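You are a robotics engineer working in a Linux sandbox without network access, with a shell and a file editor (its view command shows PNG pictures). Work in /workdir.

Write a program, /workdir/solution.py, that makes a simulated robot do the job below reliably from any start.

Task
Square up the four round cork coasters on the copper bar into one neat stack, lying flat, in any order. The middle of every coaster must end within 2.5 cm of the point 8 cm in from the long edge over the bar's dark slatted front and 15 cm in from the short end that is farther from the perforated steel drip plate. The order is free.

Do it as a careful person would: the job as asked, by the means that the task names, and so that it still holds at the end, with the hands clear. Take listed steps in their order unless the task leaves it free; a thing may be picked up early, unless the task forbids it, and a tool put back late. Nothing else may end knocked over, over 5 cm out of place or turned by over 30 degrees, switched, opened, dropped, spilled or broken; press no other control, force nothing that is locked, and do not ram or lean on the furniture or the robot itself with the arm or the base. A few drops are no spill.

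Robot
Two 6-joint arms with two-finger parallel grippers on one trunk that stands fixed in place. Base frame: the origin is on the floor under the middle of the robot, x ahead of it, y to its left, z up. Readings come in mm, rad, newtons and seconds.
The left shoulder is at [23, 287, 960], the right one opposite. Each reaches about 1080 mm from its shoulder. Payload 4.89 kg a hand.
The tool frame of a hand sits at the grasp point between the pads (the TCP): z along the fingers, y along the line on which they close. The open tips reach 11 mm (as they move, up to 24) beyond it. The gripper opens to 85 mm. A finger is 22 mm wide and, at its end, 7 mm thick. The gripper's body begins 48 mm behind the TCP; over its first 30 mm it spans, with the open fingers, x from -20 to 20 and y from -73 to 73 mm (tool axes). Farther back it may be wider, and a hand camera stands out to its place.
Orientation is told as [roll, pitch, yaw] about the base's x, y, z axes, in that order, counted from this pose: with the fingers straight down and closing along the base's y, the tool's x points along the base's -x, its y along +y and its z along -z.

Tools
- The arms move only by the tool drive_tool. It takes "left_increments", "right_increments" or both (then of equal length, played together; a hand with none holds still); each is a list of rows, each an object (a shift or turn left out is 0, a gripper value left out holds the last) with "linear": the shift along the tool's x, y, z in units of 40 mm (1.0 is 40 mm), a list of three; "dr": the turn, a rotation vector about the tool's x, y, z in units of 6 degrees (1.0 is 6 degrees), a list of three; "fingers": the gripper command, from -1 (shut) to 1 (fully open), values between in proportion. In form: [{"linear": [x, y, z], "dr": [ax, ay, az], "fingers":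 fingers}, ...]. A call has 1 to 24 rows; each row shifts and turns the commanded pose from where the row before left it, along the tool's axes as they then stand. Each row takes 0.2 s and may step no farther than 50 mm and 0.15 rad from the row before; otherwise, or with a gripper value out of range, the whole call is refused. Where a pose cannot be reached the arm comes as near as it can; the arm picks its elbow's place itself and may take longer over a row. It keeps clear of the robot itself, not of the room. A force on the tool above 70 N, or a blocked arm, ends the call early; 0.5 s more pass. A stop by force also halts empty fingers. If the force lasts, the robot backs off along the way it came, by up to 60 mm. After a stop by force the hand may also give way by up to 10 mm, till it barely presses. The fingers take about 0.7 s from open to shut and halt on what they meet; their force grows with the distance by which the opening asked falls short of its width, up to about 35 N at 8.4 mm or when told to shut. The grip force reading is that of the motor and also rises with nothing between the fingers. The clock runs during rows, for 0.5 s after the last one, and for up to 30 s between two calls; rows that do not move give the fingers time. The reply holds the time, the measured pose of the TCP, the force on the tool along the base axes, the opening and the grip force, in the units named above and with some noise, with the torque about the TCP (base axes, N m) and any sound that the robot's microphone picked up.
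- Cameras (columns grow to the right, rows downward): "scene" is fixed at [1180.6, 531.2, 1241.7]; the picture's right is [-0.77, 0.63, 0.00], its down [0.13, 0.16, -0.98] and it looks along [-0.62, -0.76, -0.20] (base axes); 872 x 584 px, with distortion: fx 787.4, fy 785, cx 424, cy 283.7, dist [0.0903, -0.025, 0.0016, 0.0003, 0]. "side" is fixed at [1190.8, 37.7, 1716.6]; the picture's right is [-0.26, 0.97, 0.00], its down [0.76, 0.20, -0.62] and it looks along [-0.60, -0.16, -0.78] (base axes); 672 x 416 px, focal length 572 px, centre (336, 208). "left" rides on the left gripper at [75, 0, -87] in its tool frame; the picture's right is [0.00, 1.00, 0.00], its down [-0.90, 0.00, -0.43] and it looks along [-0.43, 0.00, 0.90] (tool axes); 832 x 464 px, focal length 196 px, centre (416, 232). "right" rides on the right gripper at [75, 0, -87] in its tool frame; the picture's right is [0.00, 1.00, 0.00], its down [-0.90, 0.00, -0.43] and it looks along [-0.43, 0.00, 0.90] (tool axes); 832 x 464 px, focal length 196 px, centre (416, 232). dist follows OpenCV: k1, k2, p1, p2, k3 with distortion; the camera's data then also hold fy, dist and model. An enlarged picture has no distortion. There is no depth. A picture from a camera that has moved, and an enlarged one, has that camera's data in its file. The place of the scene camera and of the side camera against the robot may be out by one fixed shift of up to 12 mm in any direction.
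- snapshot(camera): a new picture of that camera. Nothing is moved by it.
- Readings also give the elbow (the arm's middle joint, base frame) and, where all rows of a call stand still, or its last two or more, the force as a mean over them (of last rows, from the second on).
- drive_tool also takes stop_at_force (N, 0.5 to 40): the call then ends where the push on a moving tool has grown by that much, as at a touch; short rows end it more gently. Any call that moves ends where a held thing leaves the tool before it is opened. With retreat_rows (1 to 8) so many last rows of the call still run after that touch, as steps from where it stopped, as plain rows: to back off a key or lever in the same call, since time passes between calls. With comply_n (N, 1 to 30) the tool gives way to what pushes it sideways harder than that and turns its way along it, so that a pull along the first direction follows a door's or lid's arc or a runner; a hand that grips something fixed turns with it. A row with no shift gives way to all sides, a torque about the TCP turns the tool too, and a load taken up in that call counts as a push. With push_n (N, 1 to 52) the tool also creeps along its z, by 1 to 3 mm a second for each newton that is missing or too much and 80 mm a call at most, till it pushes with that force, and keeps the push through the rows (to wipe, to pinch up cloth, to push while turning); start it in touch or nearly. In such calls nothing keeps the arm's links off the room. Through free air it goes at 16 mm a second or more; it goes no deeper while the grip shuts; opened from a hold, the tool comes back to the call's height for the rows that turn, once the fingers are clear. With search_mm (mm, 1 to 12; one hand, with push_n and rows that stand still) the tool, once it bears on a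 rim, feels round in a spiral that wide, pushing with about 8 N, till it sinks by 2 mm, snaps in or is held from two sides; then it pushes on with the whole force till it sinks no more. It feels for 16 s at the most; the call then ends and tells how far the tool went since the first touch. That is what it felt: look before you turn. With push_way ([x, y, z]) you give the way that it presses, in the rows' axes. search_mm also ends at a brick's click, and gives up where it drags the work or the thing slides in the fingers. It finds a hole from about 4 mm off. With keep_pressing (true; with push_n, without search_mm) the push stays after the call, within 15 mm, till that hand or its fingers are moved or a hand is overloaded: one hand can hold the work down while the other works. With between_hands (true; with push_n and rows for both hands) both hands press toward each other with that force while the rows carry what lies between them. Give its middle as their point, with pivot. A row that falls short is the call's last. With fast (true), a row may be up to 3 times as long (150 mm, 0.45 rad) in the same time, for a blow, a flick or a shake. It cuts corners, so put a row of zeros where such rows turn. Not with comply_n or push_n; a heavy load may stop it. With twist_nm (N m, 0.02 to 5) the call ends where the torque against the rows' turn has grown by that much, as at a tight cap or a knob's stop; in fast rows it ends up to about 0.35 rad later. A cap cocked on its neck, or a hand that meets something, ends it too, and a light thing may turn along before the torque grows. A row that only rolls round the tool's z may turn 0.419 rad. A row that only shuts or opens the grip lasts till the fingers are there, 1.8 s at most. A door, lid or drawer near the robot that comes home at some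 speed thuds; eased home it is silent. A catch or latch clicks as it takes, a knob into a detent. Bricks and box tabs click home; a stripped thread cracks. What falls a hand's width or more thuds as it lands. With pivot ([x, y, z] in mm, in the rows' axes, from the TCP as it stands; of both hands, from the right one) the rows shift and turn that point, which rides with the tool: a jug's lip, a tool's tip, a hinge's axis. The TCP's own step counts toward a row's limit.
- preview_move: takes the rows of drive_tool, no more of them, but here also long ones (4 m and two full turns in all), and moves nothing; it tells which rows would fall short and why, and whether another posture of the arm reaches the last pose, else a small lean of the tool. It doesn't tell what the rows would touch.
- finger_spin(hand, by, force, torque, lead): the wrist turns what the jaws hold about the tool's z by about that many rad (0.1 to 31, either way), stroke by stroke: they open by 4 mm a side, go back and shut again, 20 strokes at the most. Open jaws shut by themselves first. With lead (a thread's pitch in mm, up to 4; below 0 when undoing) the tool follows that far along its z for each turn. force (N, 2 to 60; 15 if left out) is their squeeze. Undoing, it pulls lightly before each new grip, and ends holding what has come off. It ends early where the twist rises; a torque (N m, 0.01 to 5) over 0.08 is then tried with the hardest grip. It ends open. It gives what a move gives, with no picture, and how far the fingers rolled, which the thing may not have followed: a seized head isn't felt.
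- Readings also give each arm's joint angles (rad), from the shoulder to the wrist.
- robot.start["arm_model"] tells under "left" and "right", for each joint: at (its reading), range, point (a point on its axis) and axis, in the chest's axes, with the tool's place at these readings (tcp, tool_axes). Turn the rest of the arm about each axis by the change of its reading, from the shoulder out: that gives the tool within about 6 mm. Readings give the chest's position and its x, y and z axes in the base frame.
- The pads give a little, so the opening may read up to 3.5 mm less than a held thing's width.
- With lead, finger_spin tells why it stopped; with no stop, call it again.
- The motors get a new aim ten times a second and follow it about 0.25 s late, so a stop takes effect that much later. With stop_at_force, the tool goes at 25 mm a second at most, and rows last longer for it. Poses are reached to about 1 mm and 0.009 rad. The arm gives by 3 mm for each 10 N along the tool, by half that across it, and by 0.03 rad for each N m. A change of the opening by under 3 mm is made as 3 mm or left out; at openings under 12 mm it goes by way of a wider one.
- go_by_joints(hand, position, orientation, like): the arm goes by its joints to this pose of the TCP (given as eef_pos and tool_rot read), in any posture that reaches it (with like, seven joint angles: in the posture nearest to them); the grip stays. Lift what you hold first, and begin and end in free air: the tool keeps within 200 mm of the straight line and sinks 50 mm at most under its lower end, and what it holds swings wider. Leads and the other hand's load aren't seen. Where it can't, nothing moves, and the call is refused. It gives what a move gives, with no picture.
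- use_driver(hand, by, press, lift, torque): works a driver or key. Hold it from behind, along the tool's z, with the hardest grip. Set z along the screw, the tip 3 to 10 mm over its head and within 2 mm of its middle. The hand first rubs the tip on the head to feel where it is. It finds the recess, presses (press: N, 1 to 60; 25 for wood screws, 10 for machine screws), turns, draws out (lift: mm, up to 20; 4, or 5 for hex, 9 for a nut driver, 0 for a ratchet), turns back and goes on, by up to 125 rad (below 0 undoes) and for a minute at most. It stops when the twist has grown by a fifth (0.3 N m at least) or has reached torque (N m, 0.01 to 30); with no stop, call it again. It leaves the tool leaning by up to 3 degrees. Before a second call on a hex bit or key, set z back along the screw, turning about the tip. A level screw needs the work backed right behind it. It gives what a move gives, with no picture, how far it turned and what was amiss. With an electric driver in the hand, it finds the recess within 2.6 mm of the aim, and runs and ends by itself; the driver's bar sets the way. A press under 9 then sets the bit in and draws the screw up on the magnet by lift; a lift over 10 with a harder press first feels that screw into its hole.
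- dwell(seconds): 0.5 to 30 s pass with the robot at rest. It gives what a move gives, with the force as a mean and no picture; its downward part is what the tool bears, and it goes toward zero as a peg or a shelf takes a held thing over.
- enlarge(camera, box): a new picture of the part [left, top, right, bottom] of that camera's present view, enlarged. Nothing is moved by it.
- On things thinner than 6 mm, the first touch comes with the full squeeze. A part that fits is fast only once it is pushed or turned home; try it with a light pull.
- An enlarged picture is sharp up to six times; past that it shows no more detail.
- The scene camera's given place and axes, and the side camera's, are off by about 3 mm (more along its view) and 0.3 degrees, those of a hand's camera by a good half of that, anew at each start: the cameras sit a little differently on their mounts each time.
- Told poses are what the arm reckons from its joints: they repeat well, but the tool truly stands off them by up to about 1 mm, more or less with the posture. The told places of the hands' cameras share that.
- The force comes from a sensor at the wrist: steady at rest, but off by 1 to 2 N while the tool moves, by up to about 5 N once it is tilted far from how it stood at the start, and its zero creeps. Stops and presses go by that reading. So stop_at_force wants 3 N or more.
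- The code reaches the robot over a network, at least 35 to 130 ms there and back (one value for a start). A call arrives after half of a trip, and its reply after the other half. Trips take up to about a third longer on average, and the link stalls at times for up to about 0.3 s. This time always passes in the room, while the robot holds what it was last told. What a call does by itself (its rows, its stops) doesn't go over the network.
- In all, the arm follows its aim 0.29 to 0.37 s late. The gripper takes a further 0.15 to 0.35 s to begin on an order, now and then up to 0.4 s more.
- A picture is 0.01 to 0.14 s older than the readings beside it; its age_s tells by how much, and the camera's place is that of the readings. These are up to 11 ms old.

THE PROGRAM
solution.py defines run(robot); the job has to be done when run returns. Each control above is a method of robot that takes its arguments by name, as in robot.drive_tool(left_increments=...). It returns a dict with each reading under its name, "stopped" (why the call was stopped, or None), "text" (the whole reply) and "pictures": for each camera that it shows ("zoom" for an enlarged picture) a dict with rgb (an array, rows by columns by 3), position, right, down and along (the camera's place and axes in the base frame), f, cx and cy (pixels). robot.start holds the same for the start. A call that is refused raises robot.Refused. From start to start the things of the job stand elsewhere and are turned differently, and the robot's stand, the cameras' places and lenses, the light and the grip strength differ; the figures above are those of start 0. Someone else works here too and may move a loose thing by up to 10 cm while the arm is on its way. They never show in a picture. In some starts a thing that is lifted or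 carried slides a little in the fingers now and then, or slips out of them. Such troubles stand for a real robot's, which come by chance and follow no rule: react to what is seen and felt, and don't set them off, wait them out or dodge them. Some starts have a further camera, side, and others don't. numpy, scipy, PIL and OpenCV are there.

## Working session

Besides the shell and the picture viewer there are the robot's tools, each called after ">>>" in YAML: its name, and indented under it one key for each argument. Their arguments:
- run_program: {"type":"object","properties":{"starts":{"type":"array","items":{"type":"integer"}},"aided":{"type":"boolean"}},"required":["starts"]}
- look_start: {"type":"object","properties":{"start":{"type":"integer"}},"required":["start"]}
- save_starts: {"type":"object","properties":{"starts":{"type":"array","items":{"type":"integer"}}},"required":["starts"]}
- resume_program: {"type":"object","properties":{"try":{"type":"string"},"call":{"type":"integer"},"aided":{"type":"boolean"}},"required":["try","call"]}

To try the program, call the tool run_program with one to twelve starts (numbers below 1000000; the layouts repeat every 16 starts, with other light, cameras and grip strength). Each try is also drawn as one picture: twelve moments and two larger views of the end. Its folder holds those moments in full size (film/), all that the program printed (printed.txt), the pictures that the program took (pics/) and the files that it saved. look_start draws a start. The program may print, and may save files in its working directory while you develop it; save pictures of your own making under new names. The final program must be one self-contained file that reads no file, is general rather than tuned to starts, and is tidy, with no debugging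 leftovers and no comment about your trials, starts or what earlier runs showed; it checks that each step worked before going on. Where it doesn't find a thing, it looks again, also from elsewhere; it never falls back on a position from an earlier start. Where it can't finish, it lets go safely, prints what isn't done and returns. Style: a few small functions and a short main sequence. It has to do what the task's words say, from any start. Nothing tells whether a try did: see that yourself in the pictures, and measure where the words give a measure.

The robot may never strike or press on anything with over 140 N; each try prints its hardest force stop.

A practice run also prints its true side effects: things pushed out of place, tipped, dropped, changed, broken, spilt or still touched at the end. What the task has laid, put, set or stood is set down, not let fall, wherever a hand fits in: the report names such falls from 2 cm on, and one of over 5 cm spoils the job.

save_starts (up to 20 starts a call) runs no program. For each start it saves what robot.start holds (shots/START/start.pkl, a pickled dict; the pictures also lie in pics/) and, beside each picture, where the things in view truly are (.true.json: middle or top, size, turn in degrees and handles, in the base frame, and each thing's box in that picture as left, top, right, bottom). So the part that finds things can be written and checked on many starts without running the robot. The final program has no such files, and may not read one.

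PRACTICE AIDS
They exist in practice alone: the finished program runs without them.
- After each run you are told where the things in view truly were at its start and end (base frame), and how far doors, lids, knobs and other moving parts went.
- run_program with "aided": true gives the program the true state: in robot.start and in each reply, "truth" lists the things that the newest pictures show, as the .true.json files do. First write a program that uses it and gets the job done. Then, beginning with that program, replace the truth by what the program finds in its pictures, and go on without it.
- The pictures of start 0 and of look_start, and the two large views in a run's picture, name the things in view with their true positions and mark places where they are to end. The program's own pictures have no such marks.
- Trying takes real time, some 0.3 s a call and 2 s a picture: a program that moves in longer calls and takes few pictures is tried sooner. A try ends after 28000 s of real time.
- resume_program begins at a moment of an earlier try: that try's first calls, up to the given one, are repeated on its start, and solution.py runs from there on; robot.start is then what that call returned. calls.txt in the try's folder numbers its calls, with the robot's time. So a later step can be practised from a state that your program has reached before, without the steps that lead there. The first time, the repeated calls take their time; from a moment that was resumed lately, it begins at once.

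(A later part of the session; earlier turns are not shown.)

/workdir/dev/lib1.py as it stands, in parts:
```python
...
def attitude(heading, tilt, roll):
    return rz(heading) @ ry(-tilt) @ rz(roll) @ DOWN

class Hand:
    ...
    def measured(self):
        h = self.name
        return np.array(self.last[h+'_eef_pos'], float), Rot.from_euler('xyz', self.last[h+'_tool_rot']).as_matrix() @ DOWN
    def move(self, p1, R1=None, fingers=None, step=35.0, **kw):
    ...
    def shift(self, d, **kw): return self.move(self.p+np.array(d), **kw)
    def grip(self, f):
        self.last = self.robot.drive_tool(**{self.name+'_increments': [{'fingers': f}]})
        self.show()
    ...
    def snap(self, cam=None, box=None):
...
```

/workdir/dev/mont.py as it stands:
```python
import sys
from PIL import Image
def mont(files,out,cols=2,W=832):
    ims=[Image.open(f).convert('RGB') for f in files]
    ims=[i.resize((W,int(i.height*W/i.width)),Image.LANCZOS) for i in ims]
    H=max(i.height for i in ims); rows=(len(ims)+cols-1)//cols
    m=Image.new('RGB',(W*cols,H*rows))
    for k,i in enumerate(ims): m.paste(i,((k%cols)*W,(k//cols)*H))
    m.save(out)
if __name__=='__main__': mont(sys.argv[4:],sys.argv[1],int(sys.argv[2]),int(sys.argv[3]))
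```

```bash
cd /workdir/dev; python3 - <<'E'
import json,glob
for s in range(16):
    T={}
    for f in glob.glob(f'/workdir/shots/{s}/pics/*.true.json'):
        for t in json.load(open(f))['things']: T[(t['name'],tuple(t.get('centre',t.get('top'))))]=t
    top=[k[1] for k in T if 'bar top' in k[0]]
    if top:
        e,n=top[0][0]-330,top[0][1]+925
        print(s,'edge',e,'end',n,[(int(k[1][0]-e),int(n-k[1][1])) for k in T if 'coaster' in k[0]])
    else: print(s,[k for k in T if 'coaster' not in k[0]][:3])
E
cat > e3.py <<'E'
GAP=66
def ext(w): return np.sqrt(57.2**2-(w/2-5.8)**2)-32.9
def slant(xy):
    return attitude(np.degrees(np.arctan2(xy[1]+420, xy[0]-60))-22, 40, 180)
def look(r, xy):
    R = slant(xy); h = R[:,2].copy(); h[2] = 0; h /= np.linalg.norm(h)
    r.move(np.array([*xy, 945+170]) - 115*h, R)
    return r.snap()
def near(cs, xy): return min(cs, key=lambda c: np.linalg.norm(c[:2]-xy))[:2]
def slide(r, xy, goal, tilt=45, roll=180):
    for _ in range(3):
        u = (goal-xy)/np.linalg.norm(goal-xy)
        R = attitude(np.degrees(np.arctan2(-u[1],-u[0])) if tilt else np.degrees(np.arctan2(u[1],u[0])), tilt, roll)
        low = ext(GAP)*R[:,2] + 11*R[:,0]*np.sign(R[:2,0]@u)
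        back = 35+3.8*np.tan(np.radians(tilt))
        at = lambda p, z: np.array([*(p-back*u), z])-low
        r.move(at(xy-8*u, 1010), R, fingers=GAP/42.5-1)
        r.move(at(xy-8*u, 957), R)
        r.move(at(xy-8*u, 940), R, step=2, stop_at_force=4)
        z = (r.measured()[0]+low)[2]; print('touch', z)
        c = near(r.snap(), xy)
        if np.linalg.norm(c-xy) < 10: break
        r.shift([0,0,40]); xy = c
    r.move(at(xy-8*u, z+1.3))
    r.move(at((xy+goal)/2, z+1.3), step=12); r.snap()
    r.move(at(goal, z+1.3), step=12); r.snap(); print('goal', goal)
    r.move(at(goal-6*u, z+2.5), step=5); r.shift([0,0,70])
def run(robot):
    l, r = Hand(robot,'left'), Hand(robot,'right')
    print(robot.preview_move(right_increments=[{'linear':[-20,0,0]},{'linear':[20,0,0]}]))
    print(robot.preview_move(right_increments=[{'linear':[-2,0,0]},{'linear':[2,0,0]}])['text'])
    r.move([560,-330,1150], attitude(0, 10, 90))
    l.move([600, 200, 1150], attitude(-30,10,90))
    slide(l, np.array([750.,18]), np.array([727.,150]))
    l.move([560, 330, 1100], attitude(0,45,90), fingers=-0.4)
    H = attitude(0,90,90)
    for k, xy in enumerate([[739,-172],[880,-160],[786,-310]]):
        c = near(look(r, [760,-100]), xy)
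        spot = np.array([698., min(30, c[1]+0.8*(c[0]-698))])
        slide(r, c, spot)
        cs = look(r, [720,90])
        c = near(cs, spot); s = near(cs, [727,150])
        l.move([600, 200, 980], H, fingers=-0.4)
        l.move([610, c[1], 948.5], H)
        l.move([680-8-24, c[1], 948.5], step=5, stop_at_force=6)
        l.grip(-1); r.snap()
        top = 951+5*k
        l.move([*l.p[:2], top+2.5+5], step=5); r.snap()
        l.shift([0,s[1]-c[1],0], step=15); r.snap()
        l.shift([0,0,-4], step=2); r.snap()
        l.grip(-0.6); r.snap()
        l.shift([-35,0,0], step=10); l.grip(-1)
        cs = r.snap()
        l.move([s[0]-49-24, s[1], top+2.5], step=5)
        r.snap()
        l.shift([-50,0,0])
        r.snap(box=[260,140,460,260])
        l.move([600, 200, 980], H)
    r.move([560,-330,1150], attitude(0, 10, 90))
    l.move([600, 200, 1100], attitude(0,45,45))
    l.move([620, 200, 1100], attitude(0,0,0))
    s = near(l.snap(), [727,150])
    slide(l, s, np.array([760.,150]), tilt=0, roll=0)
    l.move([620, 330, 1150])
    look(r, [760,150]); r.snap(box=[336,140,496,240]); r.snap('scene', box=[450,440,620,550])
E
cat lib1.py e3.py > ../solution.py
```

```text
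0 edge 680.0 end 300.0 [(70, 282), (59, 472), (106, 610), (200, 460)]
1 []
2 edge 680.0 end 400.0 [(119, 329), (90, 460), (122, 706), (200, 460)]
3 edge 730.0 end 350.0 [(115, 279), (90, 460), (85, 615), (200, 460)]
4 edge 680.0 end 350.0 [(106, 303), (90, 460), (118, 600), (200, 460)]
5 edge 680.0 end 400.0 [(110, 229), (64, 414), (90, 590), (200, 460)]
6 []
7 []
8 edge 730.0 end 350.0 [(92, 255), (61, 464), (114, 632), (200, 460)]
9 edge 730.0 end 350.0 [(109, 282), (63, 432), (110, 605), (200, 460)]
10 []
11 edge 680.0 end 350.0 [(93, 296), (90, 460), (82, 620), (200, 460)]
12 edge 730.0 end 300.0 [(120, 313), (90, 460), (120, 677), (200, 460)]
13 edge 730.0 end 350.0 [(87, 284), (90, 460), (135, 589), (200, 460)]
14 edge 680.0 end 350.0 [(89, 284), (90, 460), (78, 617), (200, 460)]
15 edge 680.0 end 300.0 [(82, 300), (62, 468), (81, 645), (187, 460)]
```

>>> run_program:
  starts: [0]
  aided: true

```text
start 0: the program ran to its end; ended at 193 s after 145 calls; force stops 0; side effects: none; picture: runs/005_start0/film.png
truly, at the start (base frame, mm): coaster middle [750.0, 18.0, 948.0], turned 65.0 degrees; copper bar top top [1010.0, -625.0, 945.0], turned -90.0 degrees; cork coaster middle [739.0, -172.0, 947.0], turned 3.0 degrees; cork coaster middle [786.0, -310.0, 947.0], turned -65.0 degrees; cork coaster middle [880.0, -160.0, 947.0], turned -90.0 degrees; cinnamon stick middle [970.0, -280.0, 954.0], turned -93.0 degrees
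truly, at the end (base frame, mm): coaster middle [763.0, 152.0, 948.0], turned 66.0 degrees; cork coaster middle [760.0, 152.0, 953.0], turned 3.0 degrees; cork coaster middle [761.0, 151.0, 963.0], turned -60.0 degrees; cork coaster middle [761.0, 151.0, 958.0], turned -88.0 degrees; sponge middle [1030.0, 30.0, 961.0]
0), (725.0, 153.0, 953.0, 0), (726.0, 152.0, 963.0, 0), (726.0, 152.0, 958.0, 0)]
t=164.6 l [600. 200. 980.] at [600.7, 201.6, 979.7] [-1.572, 0.0, 1.572] F [-2.4, 1.7, -2.9] w 0.0 28.3 
t=168.6 r [ 560. -330. 1150.] at [560.1, -329.3, 1151.0] [-0.178, -0.002, 1.566] F [1.5, 0.3, 0.6] w 66.4 0.1 
t=171.4 l [ 600.  200. 1100.] at [600.5, 201.5, 1099.6] [-0.615, -0.523, 0.96] F [-0.9, 1.2, -1.6] w 0.0 28.3 
t=174.3 l [ 620.  200. 1100.] at [620.5, 201.7, 1100.1] [-0.002, 0.002, 0.002] F [0.0, -0.1, 0.2] w 0.0 28.4 
   truth [(727.0, 152.0, 948.0, 0), (725.0, 153.0, 953.0, 0), (726.0, 152.0, 963.0, 0), (726.0, 152.0, 958.0, 0)]
t=175.8 l [ 673.1  155.3 1027.4] at [673.8, 157.2, 1027.2] [-0.004, 0.0, -0.057] F [-0.2, -0.2, -0.3] w 65.6 0.1 
t=177.1 l [673.1 155.3 974.4] at [673.8, 156.9, 974.6] [-0.006, -0.002, -0.057] F [-0.1, -0.1, 0.1] w 65.6 0.0 
t=179.4 l [673.1 155.3 957.4] at [673.8, 157.0, 962.4] [-0.004, -0.002, -0.057] F [-0.2, -0.2, 1.0] w 65.9 0.1 stopped in row 9 (
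touch 944.9810174983635
   truth [(727.0, 152.0, 948.0, 0), (725.0, 153.0, 953.0, 0), (726.0, 152.0, 963.0, 0), (726.0, 152.0, 958.0, 0)]
t=180.6 l [673.1 155.3 963.7] at [673.8, 157.1, 963.7] [-0.006, -0.002, -0.057] F [0.0, 0.1, 0.4] w 65.6 0.0 
t=182.1 l [697.6 153.8 963.7] at [698.7, 155.9, 963.5] [-0.006, -0.002, -0.057] F [-0.2, 0.0, 0.5] w 65.9 0.2 
   truth [(746.0, 153.0, 948.0, 0), (744.0, 153.0, 953.0, 0), (745.0, 152.0, 963.0, 0), (745.0, 153.0, 958.0, 0)]
t=183.4 l [714.1 152.8 963.7] at [715.0, 154.5, 963.7] [-0.006, -0.002, -0.057] F [-0.9, -0.2, 0.5] w 65.9 0.0 
   truth [(763.0, 152.0, 948.0, 0), (760.0, 152.0, 953.0, 0), (761.0, 151.0, 963.0, 0), (761.0, 151.0, 958.0, 0)]
goal [760. 150.]
t=184.8 l [708.1 153.1 964.9] at [709.2, 155.6, 965.2] [-0.006, -0.002, -0.057] F [0.0, -0.1, 0.0] w 65.6 0.0 
t=186.2 l [ 708.1  153.1 1034.9] at [708.9, 155.3, 1035.3] [-0.006, -0.002, -0.057] F [0.0, -0.2, -0.1] w 65.6 0.0 
t=188.4 l [ 620.  330. 1150.] at [619.8, 331.8, 1149.7] [-0.007, -0.004, -0.057] F [-0.4, -0.3, 0.1] w 65.6 0.1 
t=192.4 r [ 650.1  116.1 1115. ] at [651.8, 116.9, 1116.2] [-0.004, 0.701, -2.85] F [2.7, -0.1, 0.6] w 66.4 0.1 
   truth [(763.0, 152.0, 948.0, 0), (760.0, 152.0, 953.0, 0), (761.0, 151.0, 963.0, 0), (761.0, 151.0, 958.0, 0)]
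   truth [(763.0, 152.0, 948.0, 0), (760.0, 152.0, 953.0, 0), (761.0, 151.0, 963.0, 0), (761.0, 151.0, 958.0, 0)]
   truth [(763.0, 152.0, 948.0, 0), (760.0, 152.0, 953.0, 0), (761.0, 151.0, 963.0, 0), (761.0, 151.0, 958.0, 0)]
```

```bash
cd /workdir/runs/005_start0; head -3 printed.txt | cut -c1-900; grep -v "^t=.* r " printed.txt | sed -n '4,95p' | sed -E 's/\.0\b//g; s/\[[-0-9., ]+\] F/F/; s/^t=[0-9.]+ //; s/, 0\)/)/g' | grep -E "truth|touch|goal|None|stopped|reach" | cut -c1-120; grep -E "touch|goal|reach" printed.txt | tr '\n' ';'; grep -c . printed.txt;  python3 /workdir/dev/mont.py /tmp/m.png 2 700 $(ls pics/*zoom.png | sed -n '1p;3,5p') $(ls pics/*right.png | sed -n '3p;10p')
```

```text
{'stopped': None, 'text': 'right hand would fall short: row 1, 2 (row 1: joint 3 at its end (1 is at the shoulder); short by 501.0 mm and 0.0 rad; another posture of the arm reaches the last pose)', 'right hand would fall short': 'row 1, 2 (row 1: joint 3 at its end (1 is at the shoulder); short by 501.0 mm and 0.0 rad; another posture of the arm reaches the last pose)', 'truth': [{'name': 'coaster', 'centre': [750.0, 18.0, 948.0], 'size': [100.0, 100.0, 6.0], 'yaw': 65.0, 'tilt': 0, 'foot_top_z': [945.0, 951.0]}, {'name': 'copper bar top', 'top': [1010.0, -625.0, 945.0], 'size': [1800.0, 540.0], 'yaw': -90.0}, {'name': 'cork coaster', 'centre': [739.0, -172.0, 947.0], 'size': [96.0, 96.0, 5.0], 'yaw': 3.0, 'tilt': 0, 'foot_top_z': [945.0, 950.0]}, {'name': 'cork coaster', 'centre': [786.0, -310.0, 947.0], 'size': [96.0, 96.0, 5.0], 'yaw': -65.0, 'tilt': 0, 'foot_top_z': [945.0, 950.0]},
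every row is in reach
t=3.9 r [ 560. -330. 1150.] at [560.4, -330.0, 1150.0] [-0.173, -0.002, 1.571] F [0.6, 0.3, 0.2] w 85.3 0.1 
l [757.3 -23.6 960.1] at [757, -23.8, 965.1] F [0, 0.3, 1.3] w 66.4 0.4 stopped in row 9 (
touch 945.004744758671
   truth [(750, 18, 948), (739, -172, 947), (786, -310, 947), (880, -160, 947)]
   truth [(738, 86, 948), (739, -172, 947), (786, -310, 947), (880, -160, 947)]
   truth [(726, 152, 948), (739, -172, 947), (786, -310, 947), (880, -160, 947)]
goal [727. 150.]
   truth [(726, 152, 948), (739, -172, 947), (786, -310, 947), (880, -160, 947)]
touch 944.804744758671
   truth [(726, 152, 948), (739, -172, 947), (786, -310, 947), (880, -160, 947)]
   truth [(726, 152, 948), (720, -158, 947), (786, -310, 947), (880, -160, 947)]
   truth [(726, 152, 948), (700, -141, 947), (786, -310, 947), (880, -160, 947)]
goal [ 698.  -139.2]
   truth [(726, 152, 948), (700, -141, 947), (786, -310, 947), (880, -160, 947)]
l None at [649.4, -141.7, 948.1] F [-2.2, 2.1, -3.2] w 5.1 31.7 
   truth [(726, 152, 948), (700, -141, 949), (786, -310, 947), (880, -160, 947)]
   truth [(726, 152, 948), (700, -141, 958), (786, -310, 947), (880, -160, 947)]
   truth [(726, 152, 948), (699, 153, 959), (786, -310, 947), (880, -160, 947)]
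   truth [(726, 152, 948), (699, 153, 955), (786, -310, 947), (880, -160, 947)]
l None at [648.6, 152, 954.5] F [-2.1, 1.9, -3.3] w 16.7 0.1 
   truth [(726, 152, 948), (699, 153, 953), (786, -310, 947), (880, -160, 947)]
l None at [613.6, 152.4, 954.4] F [-1.7, 1.8, -3.2] w 0 27.5 
   truth [(726, 152, 948), (699, 153, 953), (786, -310, 947), (880, -160, 947)]
   truth [(727, 152, 948), (725, 153, 953), (786, -310, 947), (880, -160, 947)]
   truth [(727, 152, 948), (725, 153, 953), (786, -310, 947), (880, -160, 947)]
   truth [(727, 152, 948), (725, 153, 953), (786, -310, 947), (880, -160, 947)]
touch 944.804744758671
   truth [(727, 152, 948), (725, 153, 953), (786, -310, 947), (880, -160, 947)]
   truth [(727, 152, 948), (725, 153, 953), (786, -310, 947), (791, -89, 947)]
   truth [(727, 152, 948), (725, 153, 953), (786, -310, 947), (701, -17, 947)]
goal [698.  -14.4]
   truth [(727, 152, 948), (725, 153, 953), (786, -310, 947), (701, -17, 947)]
l None at [648.5, -16.5, 948.5] F [-2.4, 2.1, -3.1] w 4.9 32 
   truth [(727, 152, 948), (725, 153, 953), (786, -310, 947), (700, -17, 948)]
   truth [(727, 152, 948), (725, 153, 953), (786, -310, 947), (701, -17, 964)]
   truth [(727, 152, 948), (725, 153, 953), (786, -310, 947), (700, 152, 963)]
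   truth [(727, 152, 948), (725, 153, 953), (786, -310, 947), (700, 152, 959)]
l None at [647.8, 152.1, 959.5] F [-1.9, 1.9, -3.1] w 16.7 0.1 
   truth [(727, 152, 948), (725, 153, 953), (786, -310, 947), (700, 152, 958)]
l None at [612.9, 152.3, 959.4] F [-1.6, 2.1, -3.2] w 0 27.7 
   truth [(727, 152, 948), (725, 153, 953), (786, -310, 947), (700, 152, 958)]
   truth [(727, 152, 948), (725, 153, 953), (786, -310, 947), (725, 152, 958)]
   truth [(727, 152, 948), (725, 153, 953), (786, -310, 947), (725, 152, 958)]
   truth [(727, 152, 948), (725, 153, 953), (786, -310, 947), (725, 152, 958)]
touch 944.804744758671
   truth [(727, 152, 948), (725, 153, 953), (786, -310, 947), (725, 152, 958)]
   truth [(727, 152, 948), (725, 153, 953), (743, -277, 947), (725, 152, 958)]
   truth [(727, 152, 948), (725, 153, 953), (700, -241, 947), (725, 152, 958)]
goal [ 698.  -239.6]
   truth [(727, 152, 948), (725, 153, 953), (700, -241, 947), (725, 152, 958)]
l None at [650.1, -240.4, 949.3] F [-2.2, 2, -3] w 4.9 31.8 
   truth [(727, 152, 948), (725, 153, 953), (700, -241, 949), (725, 152, 958)]
   truth [(727, 152, 948), (725, 153, 953), (699, -241, 969), (725, 152, 958)]
   truth [(727, 152, 948), (725, 153, 953), (698, 153, 968), (725, 152, 958)]
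   truth [(727, 152, 948), (725, 153, 953), (698, 153, 964), (725, 152, 958)]
l None at [648.6, 153.9, 964.6] F [-2, 2, -3.1] w 16.7 0.1 
   truth [(727, 152, 948), (725, 153, 953), (698, 153, 963), (725, 152, 958)]
l None at [613.4, 154, 964.2] F [-1.8, 1.9, -3.3] w 0 27.5 
{'stopped': None, 'text': 'right hand would fall short: row 1, 2 (row 1: joint 3 at its end (1 is at the shoulder); short by 501.0 mm and 0.0 rad; another posture of the arm reaches the last pose)', 'right hand would fall short': 'row 1, 2 (row 1: joint 3 at its end (1 is at the shoulder); short by 501.0 mm and 0.0 rad; another posture of the arm reaches the last pose)', 'truth': [{'name': 'coaster', 'centre': [750.0, 18.0, 948.0], 'size': [100.0, 100.0, 6.0], 'yaw': 65.0, 'tilt': 0, 'foot_top_z': [945.0, 951.0]}, {'name': 'copper bar top', 'top': [1010.0, -625.0, 945.0], 'size': [1800.0, 540.0], 'yaw': -90.0}, {'name': 'cork coaster', 'centre': [739.0, -172.0, 947.0], 'size': [96.0, 96.0, 5.0], 'yaw': 3.0, 'tilt': 0, 'foot_top_z': [945.0, 950.0]}, {'name': 'cork coaster', 'centre': [786.0, -310.0, 947.0], 'size': [96.0, 96.0, 5.0], 'yaw': -65.0, 'tilt': 0, 'foot_top_z': [945.0, 950.0]}, {'name': 'cork coaster', 'centre': [880.0, -160.0, 947.0], 'size': [96.0, 96.0, 5.0], 'yaw': -90.0, 'tilt': 0, 'foot_top_z': [945.0, 950.0]}, {'name': 'cinnamon stick', 'centre': [970.0, -280.0, 954.0], 'size': [68.0, 9.0, 9.0], 'yaw': -93.0, 'tilt': 0, 'foot_top_z': [950.0, 959.0]}], 'pictures': {}};every row is in reach;touch 945.004744758671;goal [727. 150.];touch 944.804744758671;goal [ 698.  -139.2];touch 944.804744758671;goal [698.  -14.4];touch 944.804744758671;goal [ 698.  -239.6];touch 944.9810174983635;goal [760. 150.];154
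```

View /tmp/m.png

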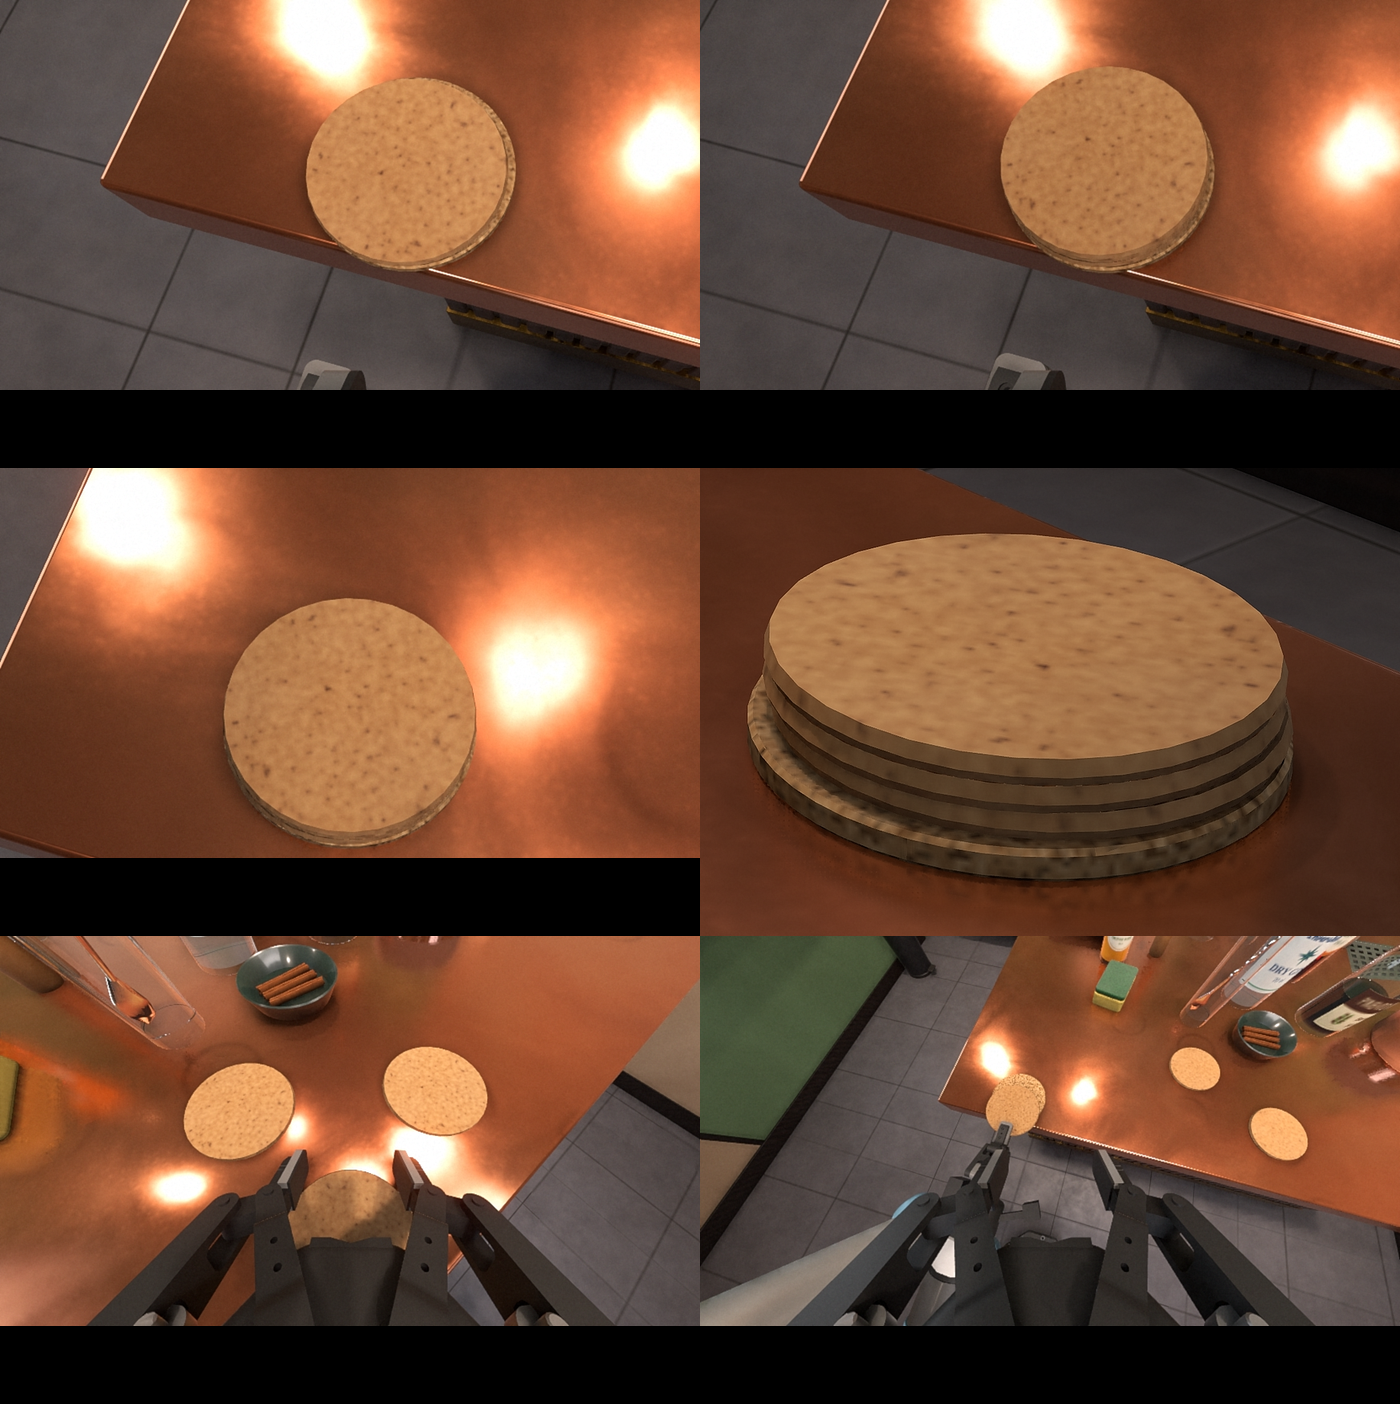

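```bash
cd /workdir/dev; cat > e4.py <<'E'
GAP=66
def ext(w): return np.sqrt(57.2**2-(w/2-5.8)**2)-32.9
def eye(r, cam, heading, tilt):
    R = attitude(heading, tilt, 180)
    r.move(np.array(cam)-R@[75,0,-87], R, fingers=GAP/42.5-1)
    return r.snap()
def near(cs, xy): return min(cs, key=lambda c: np.linalg.norm(c[:2]-xy))[:2]
def run(robot):
    l, r = Hand(robot,'left'), Hand(robot,'right')
    l.move([560,400,1200])
    r.move([560,-280,1170], attitude(0, 10, 90))
    cs = eye(r, [620,-120,1290], 0, 30)
    edge = min(c[0] for c in cs)-75
    cs = eye(r, [edge+20,-110,1255], 0, 20)
    eye(r, [edge-50,100,1230], 0, 40)
    xy = sorted(cs, key=lambda c: c[1])[int(robot.start['left_eef_pos'][0]*10)%3][:2]
    u = np.array([-0.8,0.6])
    R = attitude(np.degrees(np.arctan2(-u[1],-u[0])), 45, 180)
    low = ext(GAP)*R[:,2] - 11*R[:,0]
    at = lambda p, z: np.array([*(p-38.8*u), z])-low
    r.move([edge, xy[1], 1100], R)
    r.move(at(xy-8*u, 1010), R)
    r.move(at(xy-8*u, 957), R)
    r.move(at(xy-8*u, 940), R, step=2, stop_at_force=4)
    c = near(r.snap(), xy)
    print('RESULT touch', round((r.measured()[0]+low)[2],1), 'coaster', xy, 'moved', c-xy)
    r.shift([0,0,70])
E
cat lib1.py e4.py > ../solution.py
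```

```text
(no output)
```

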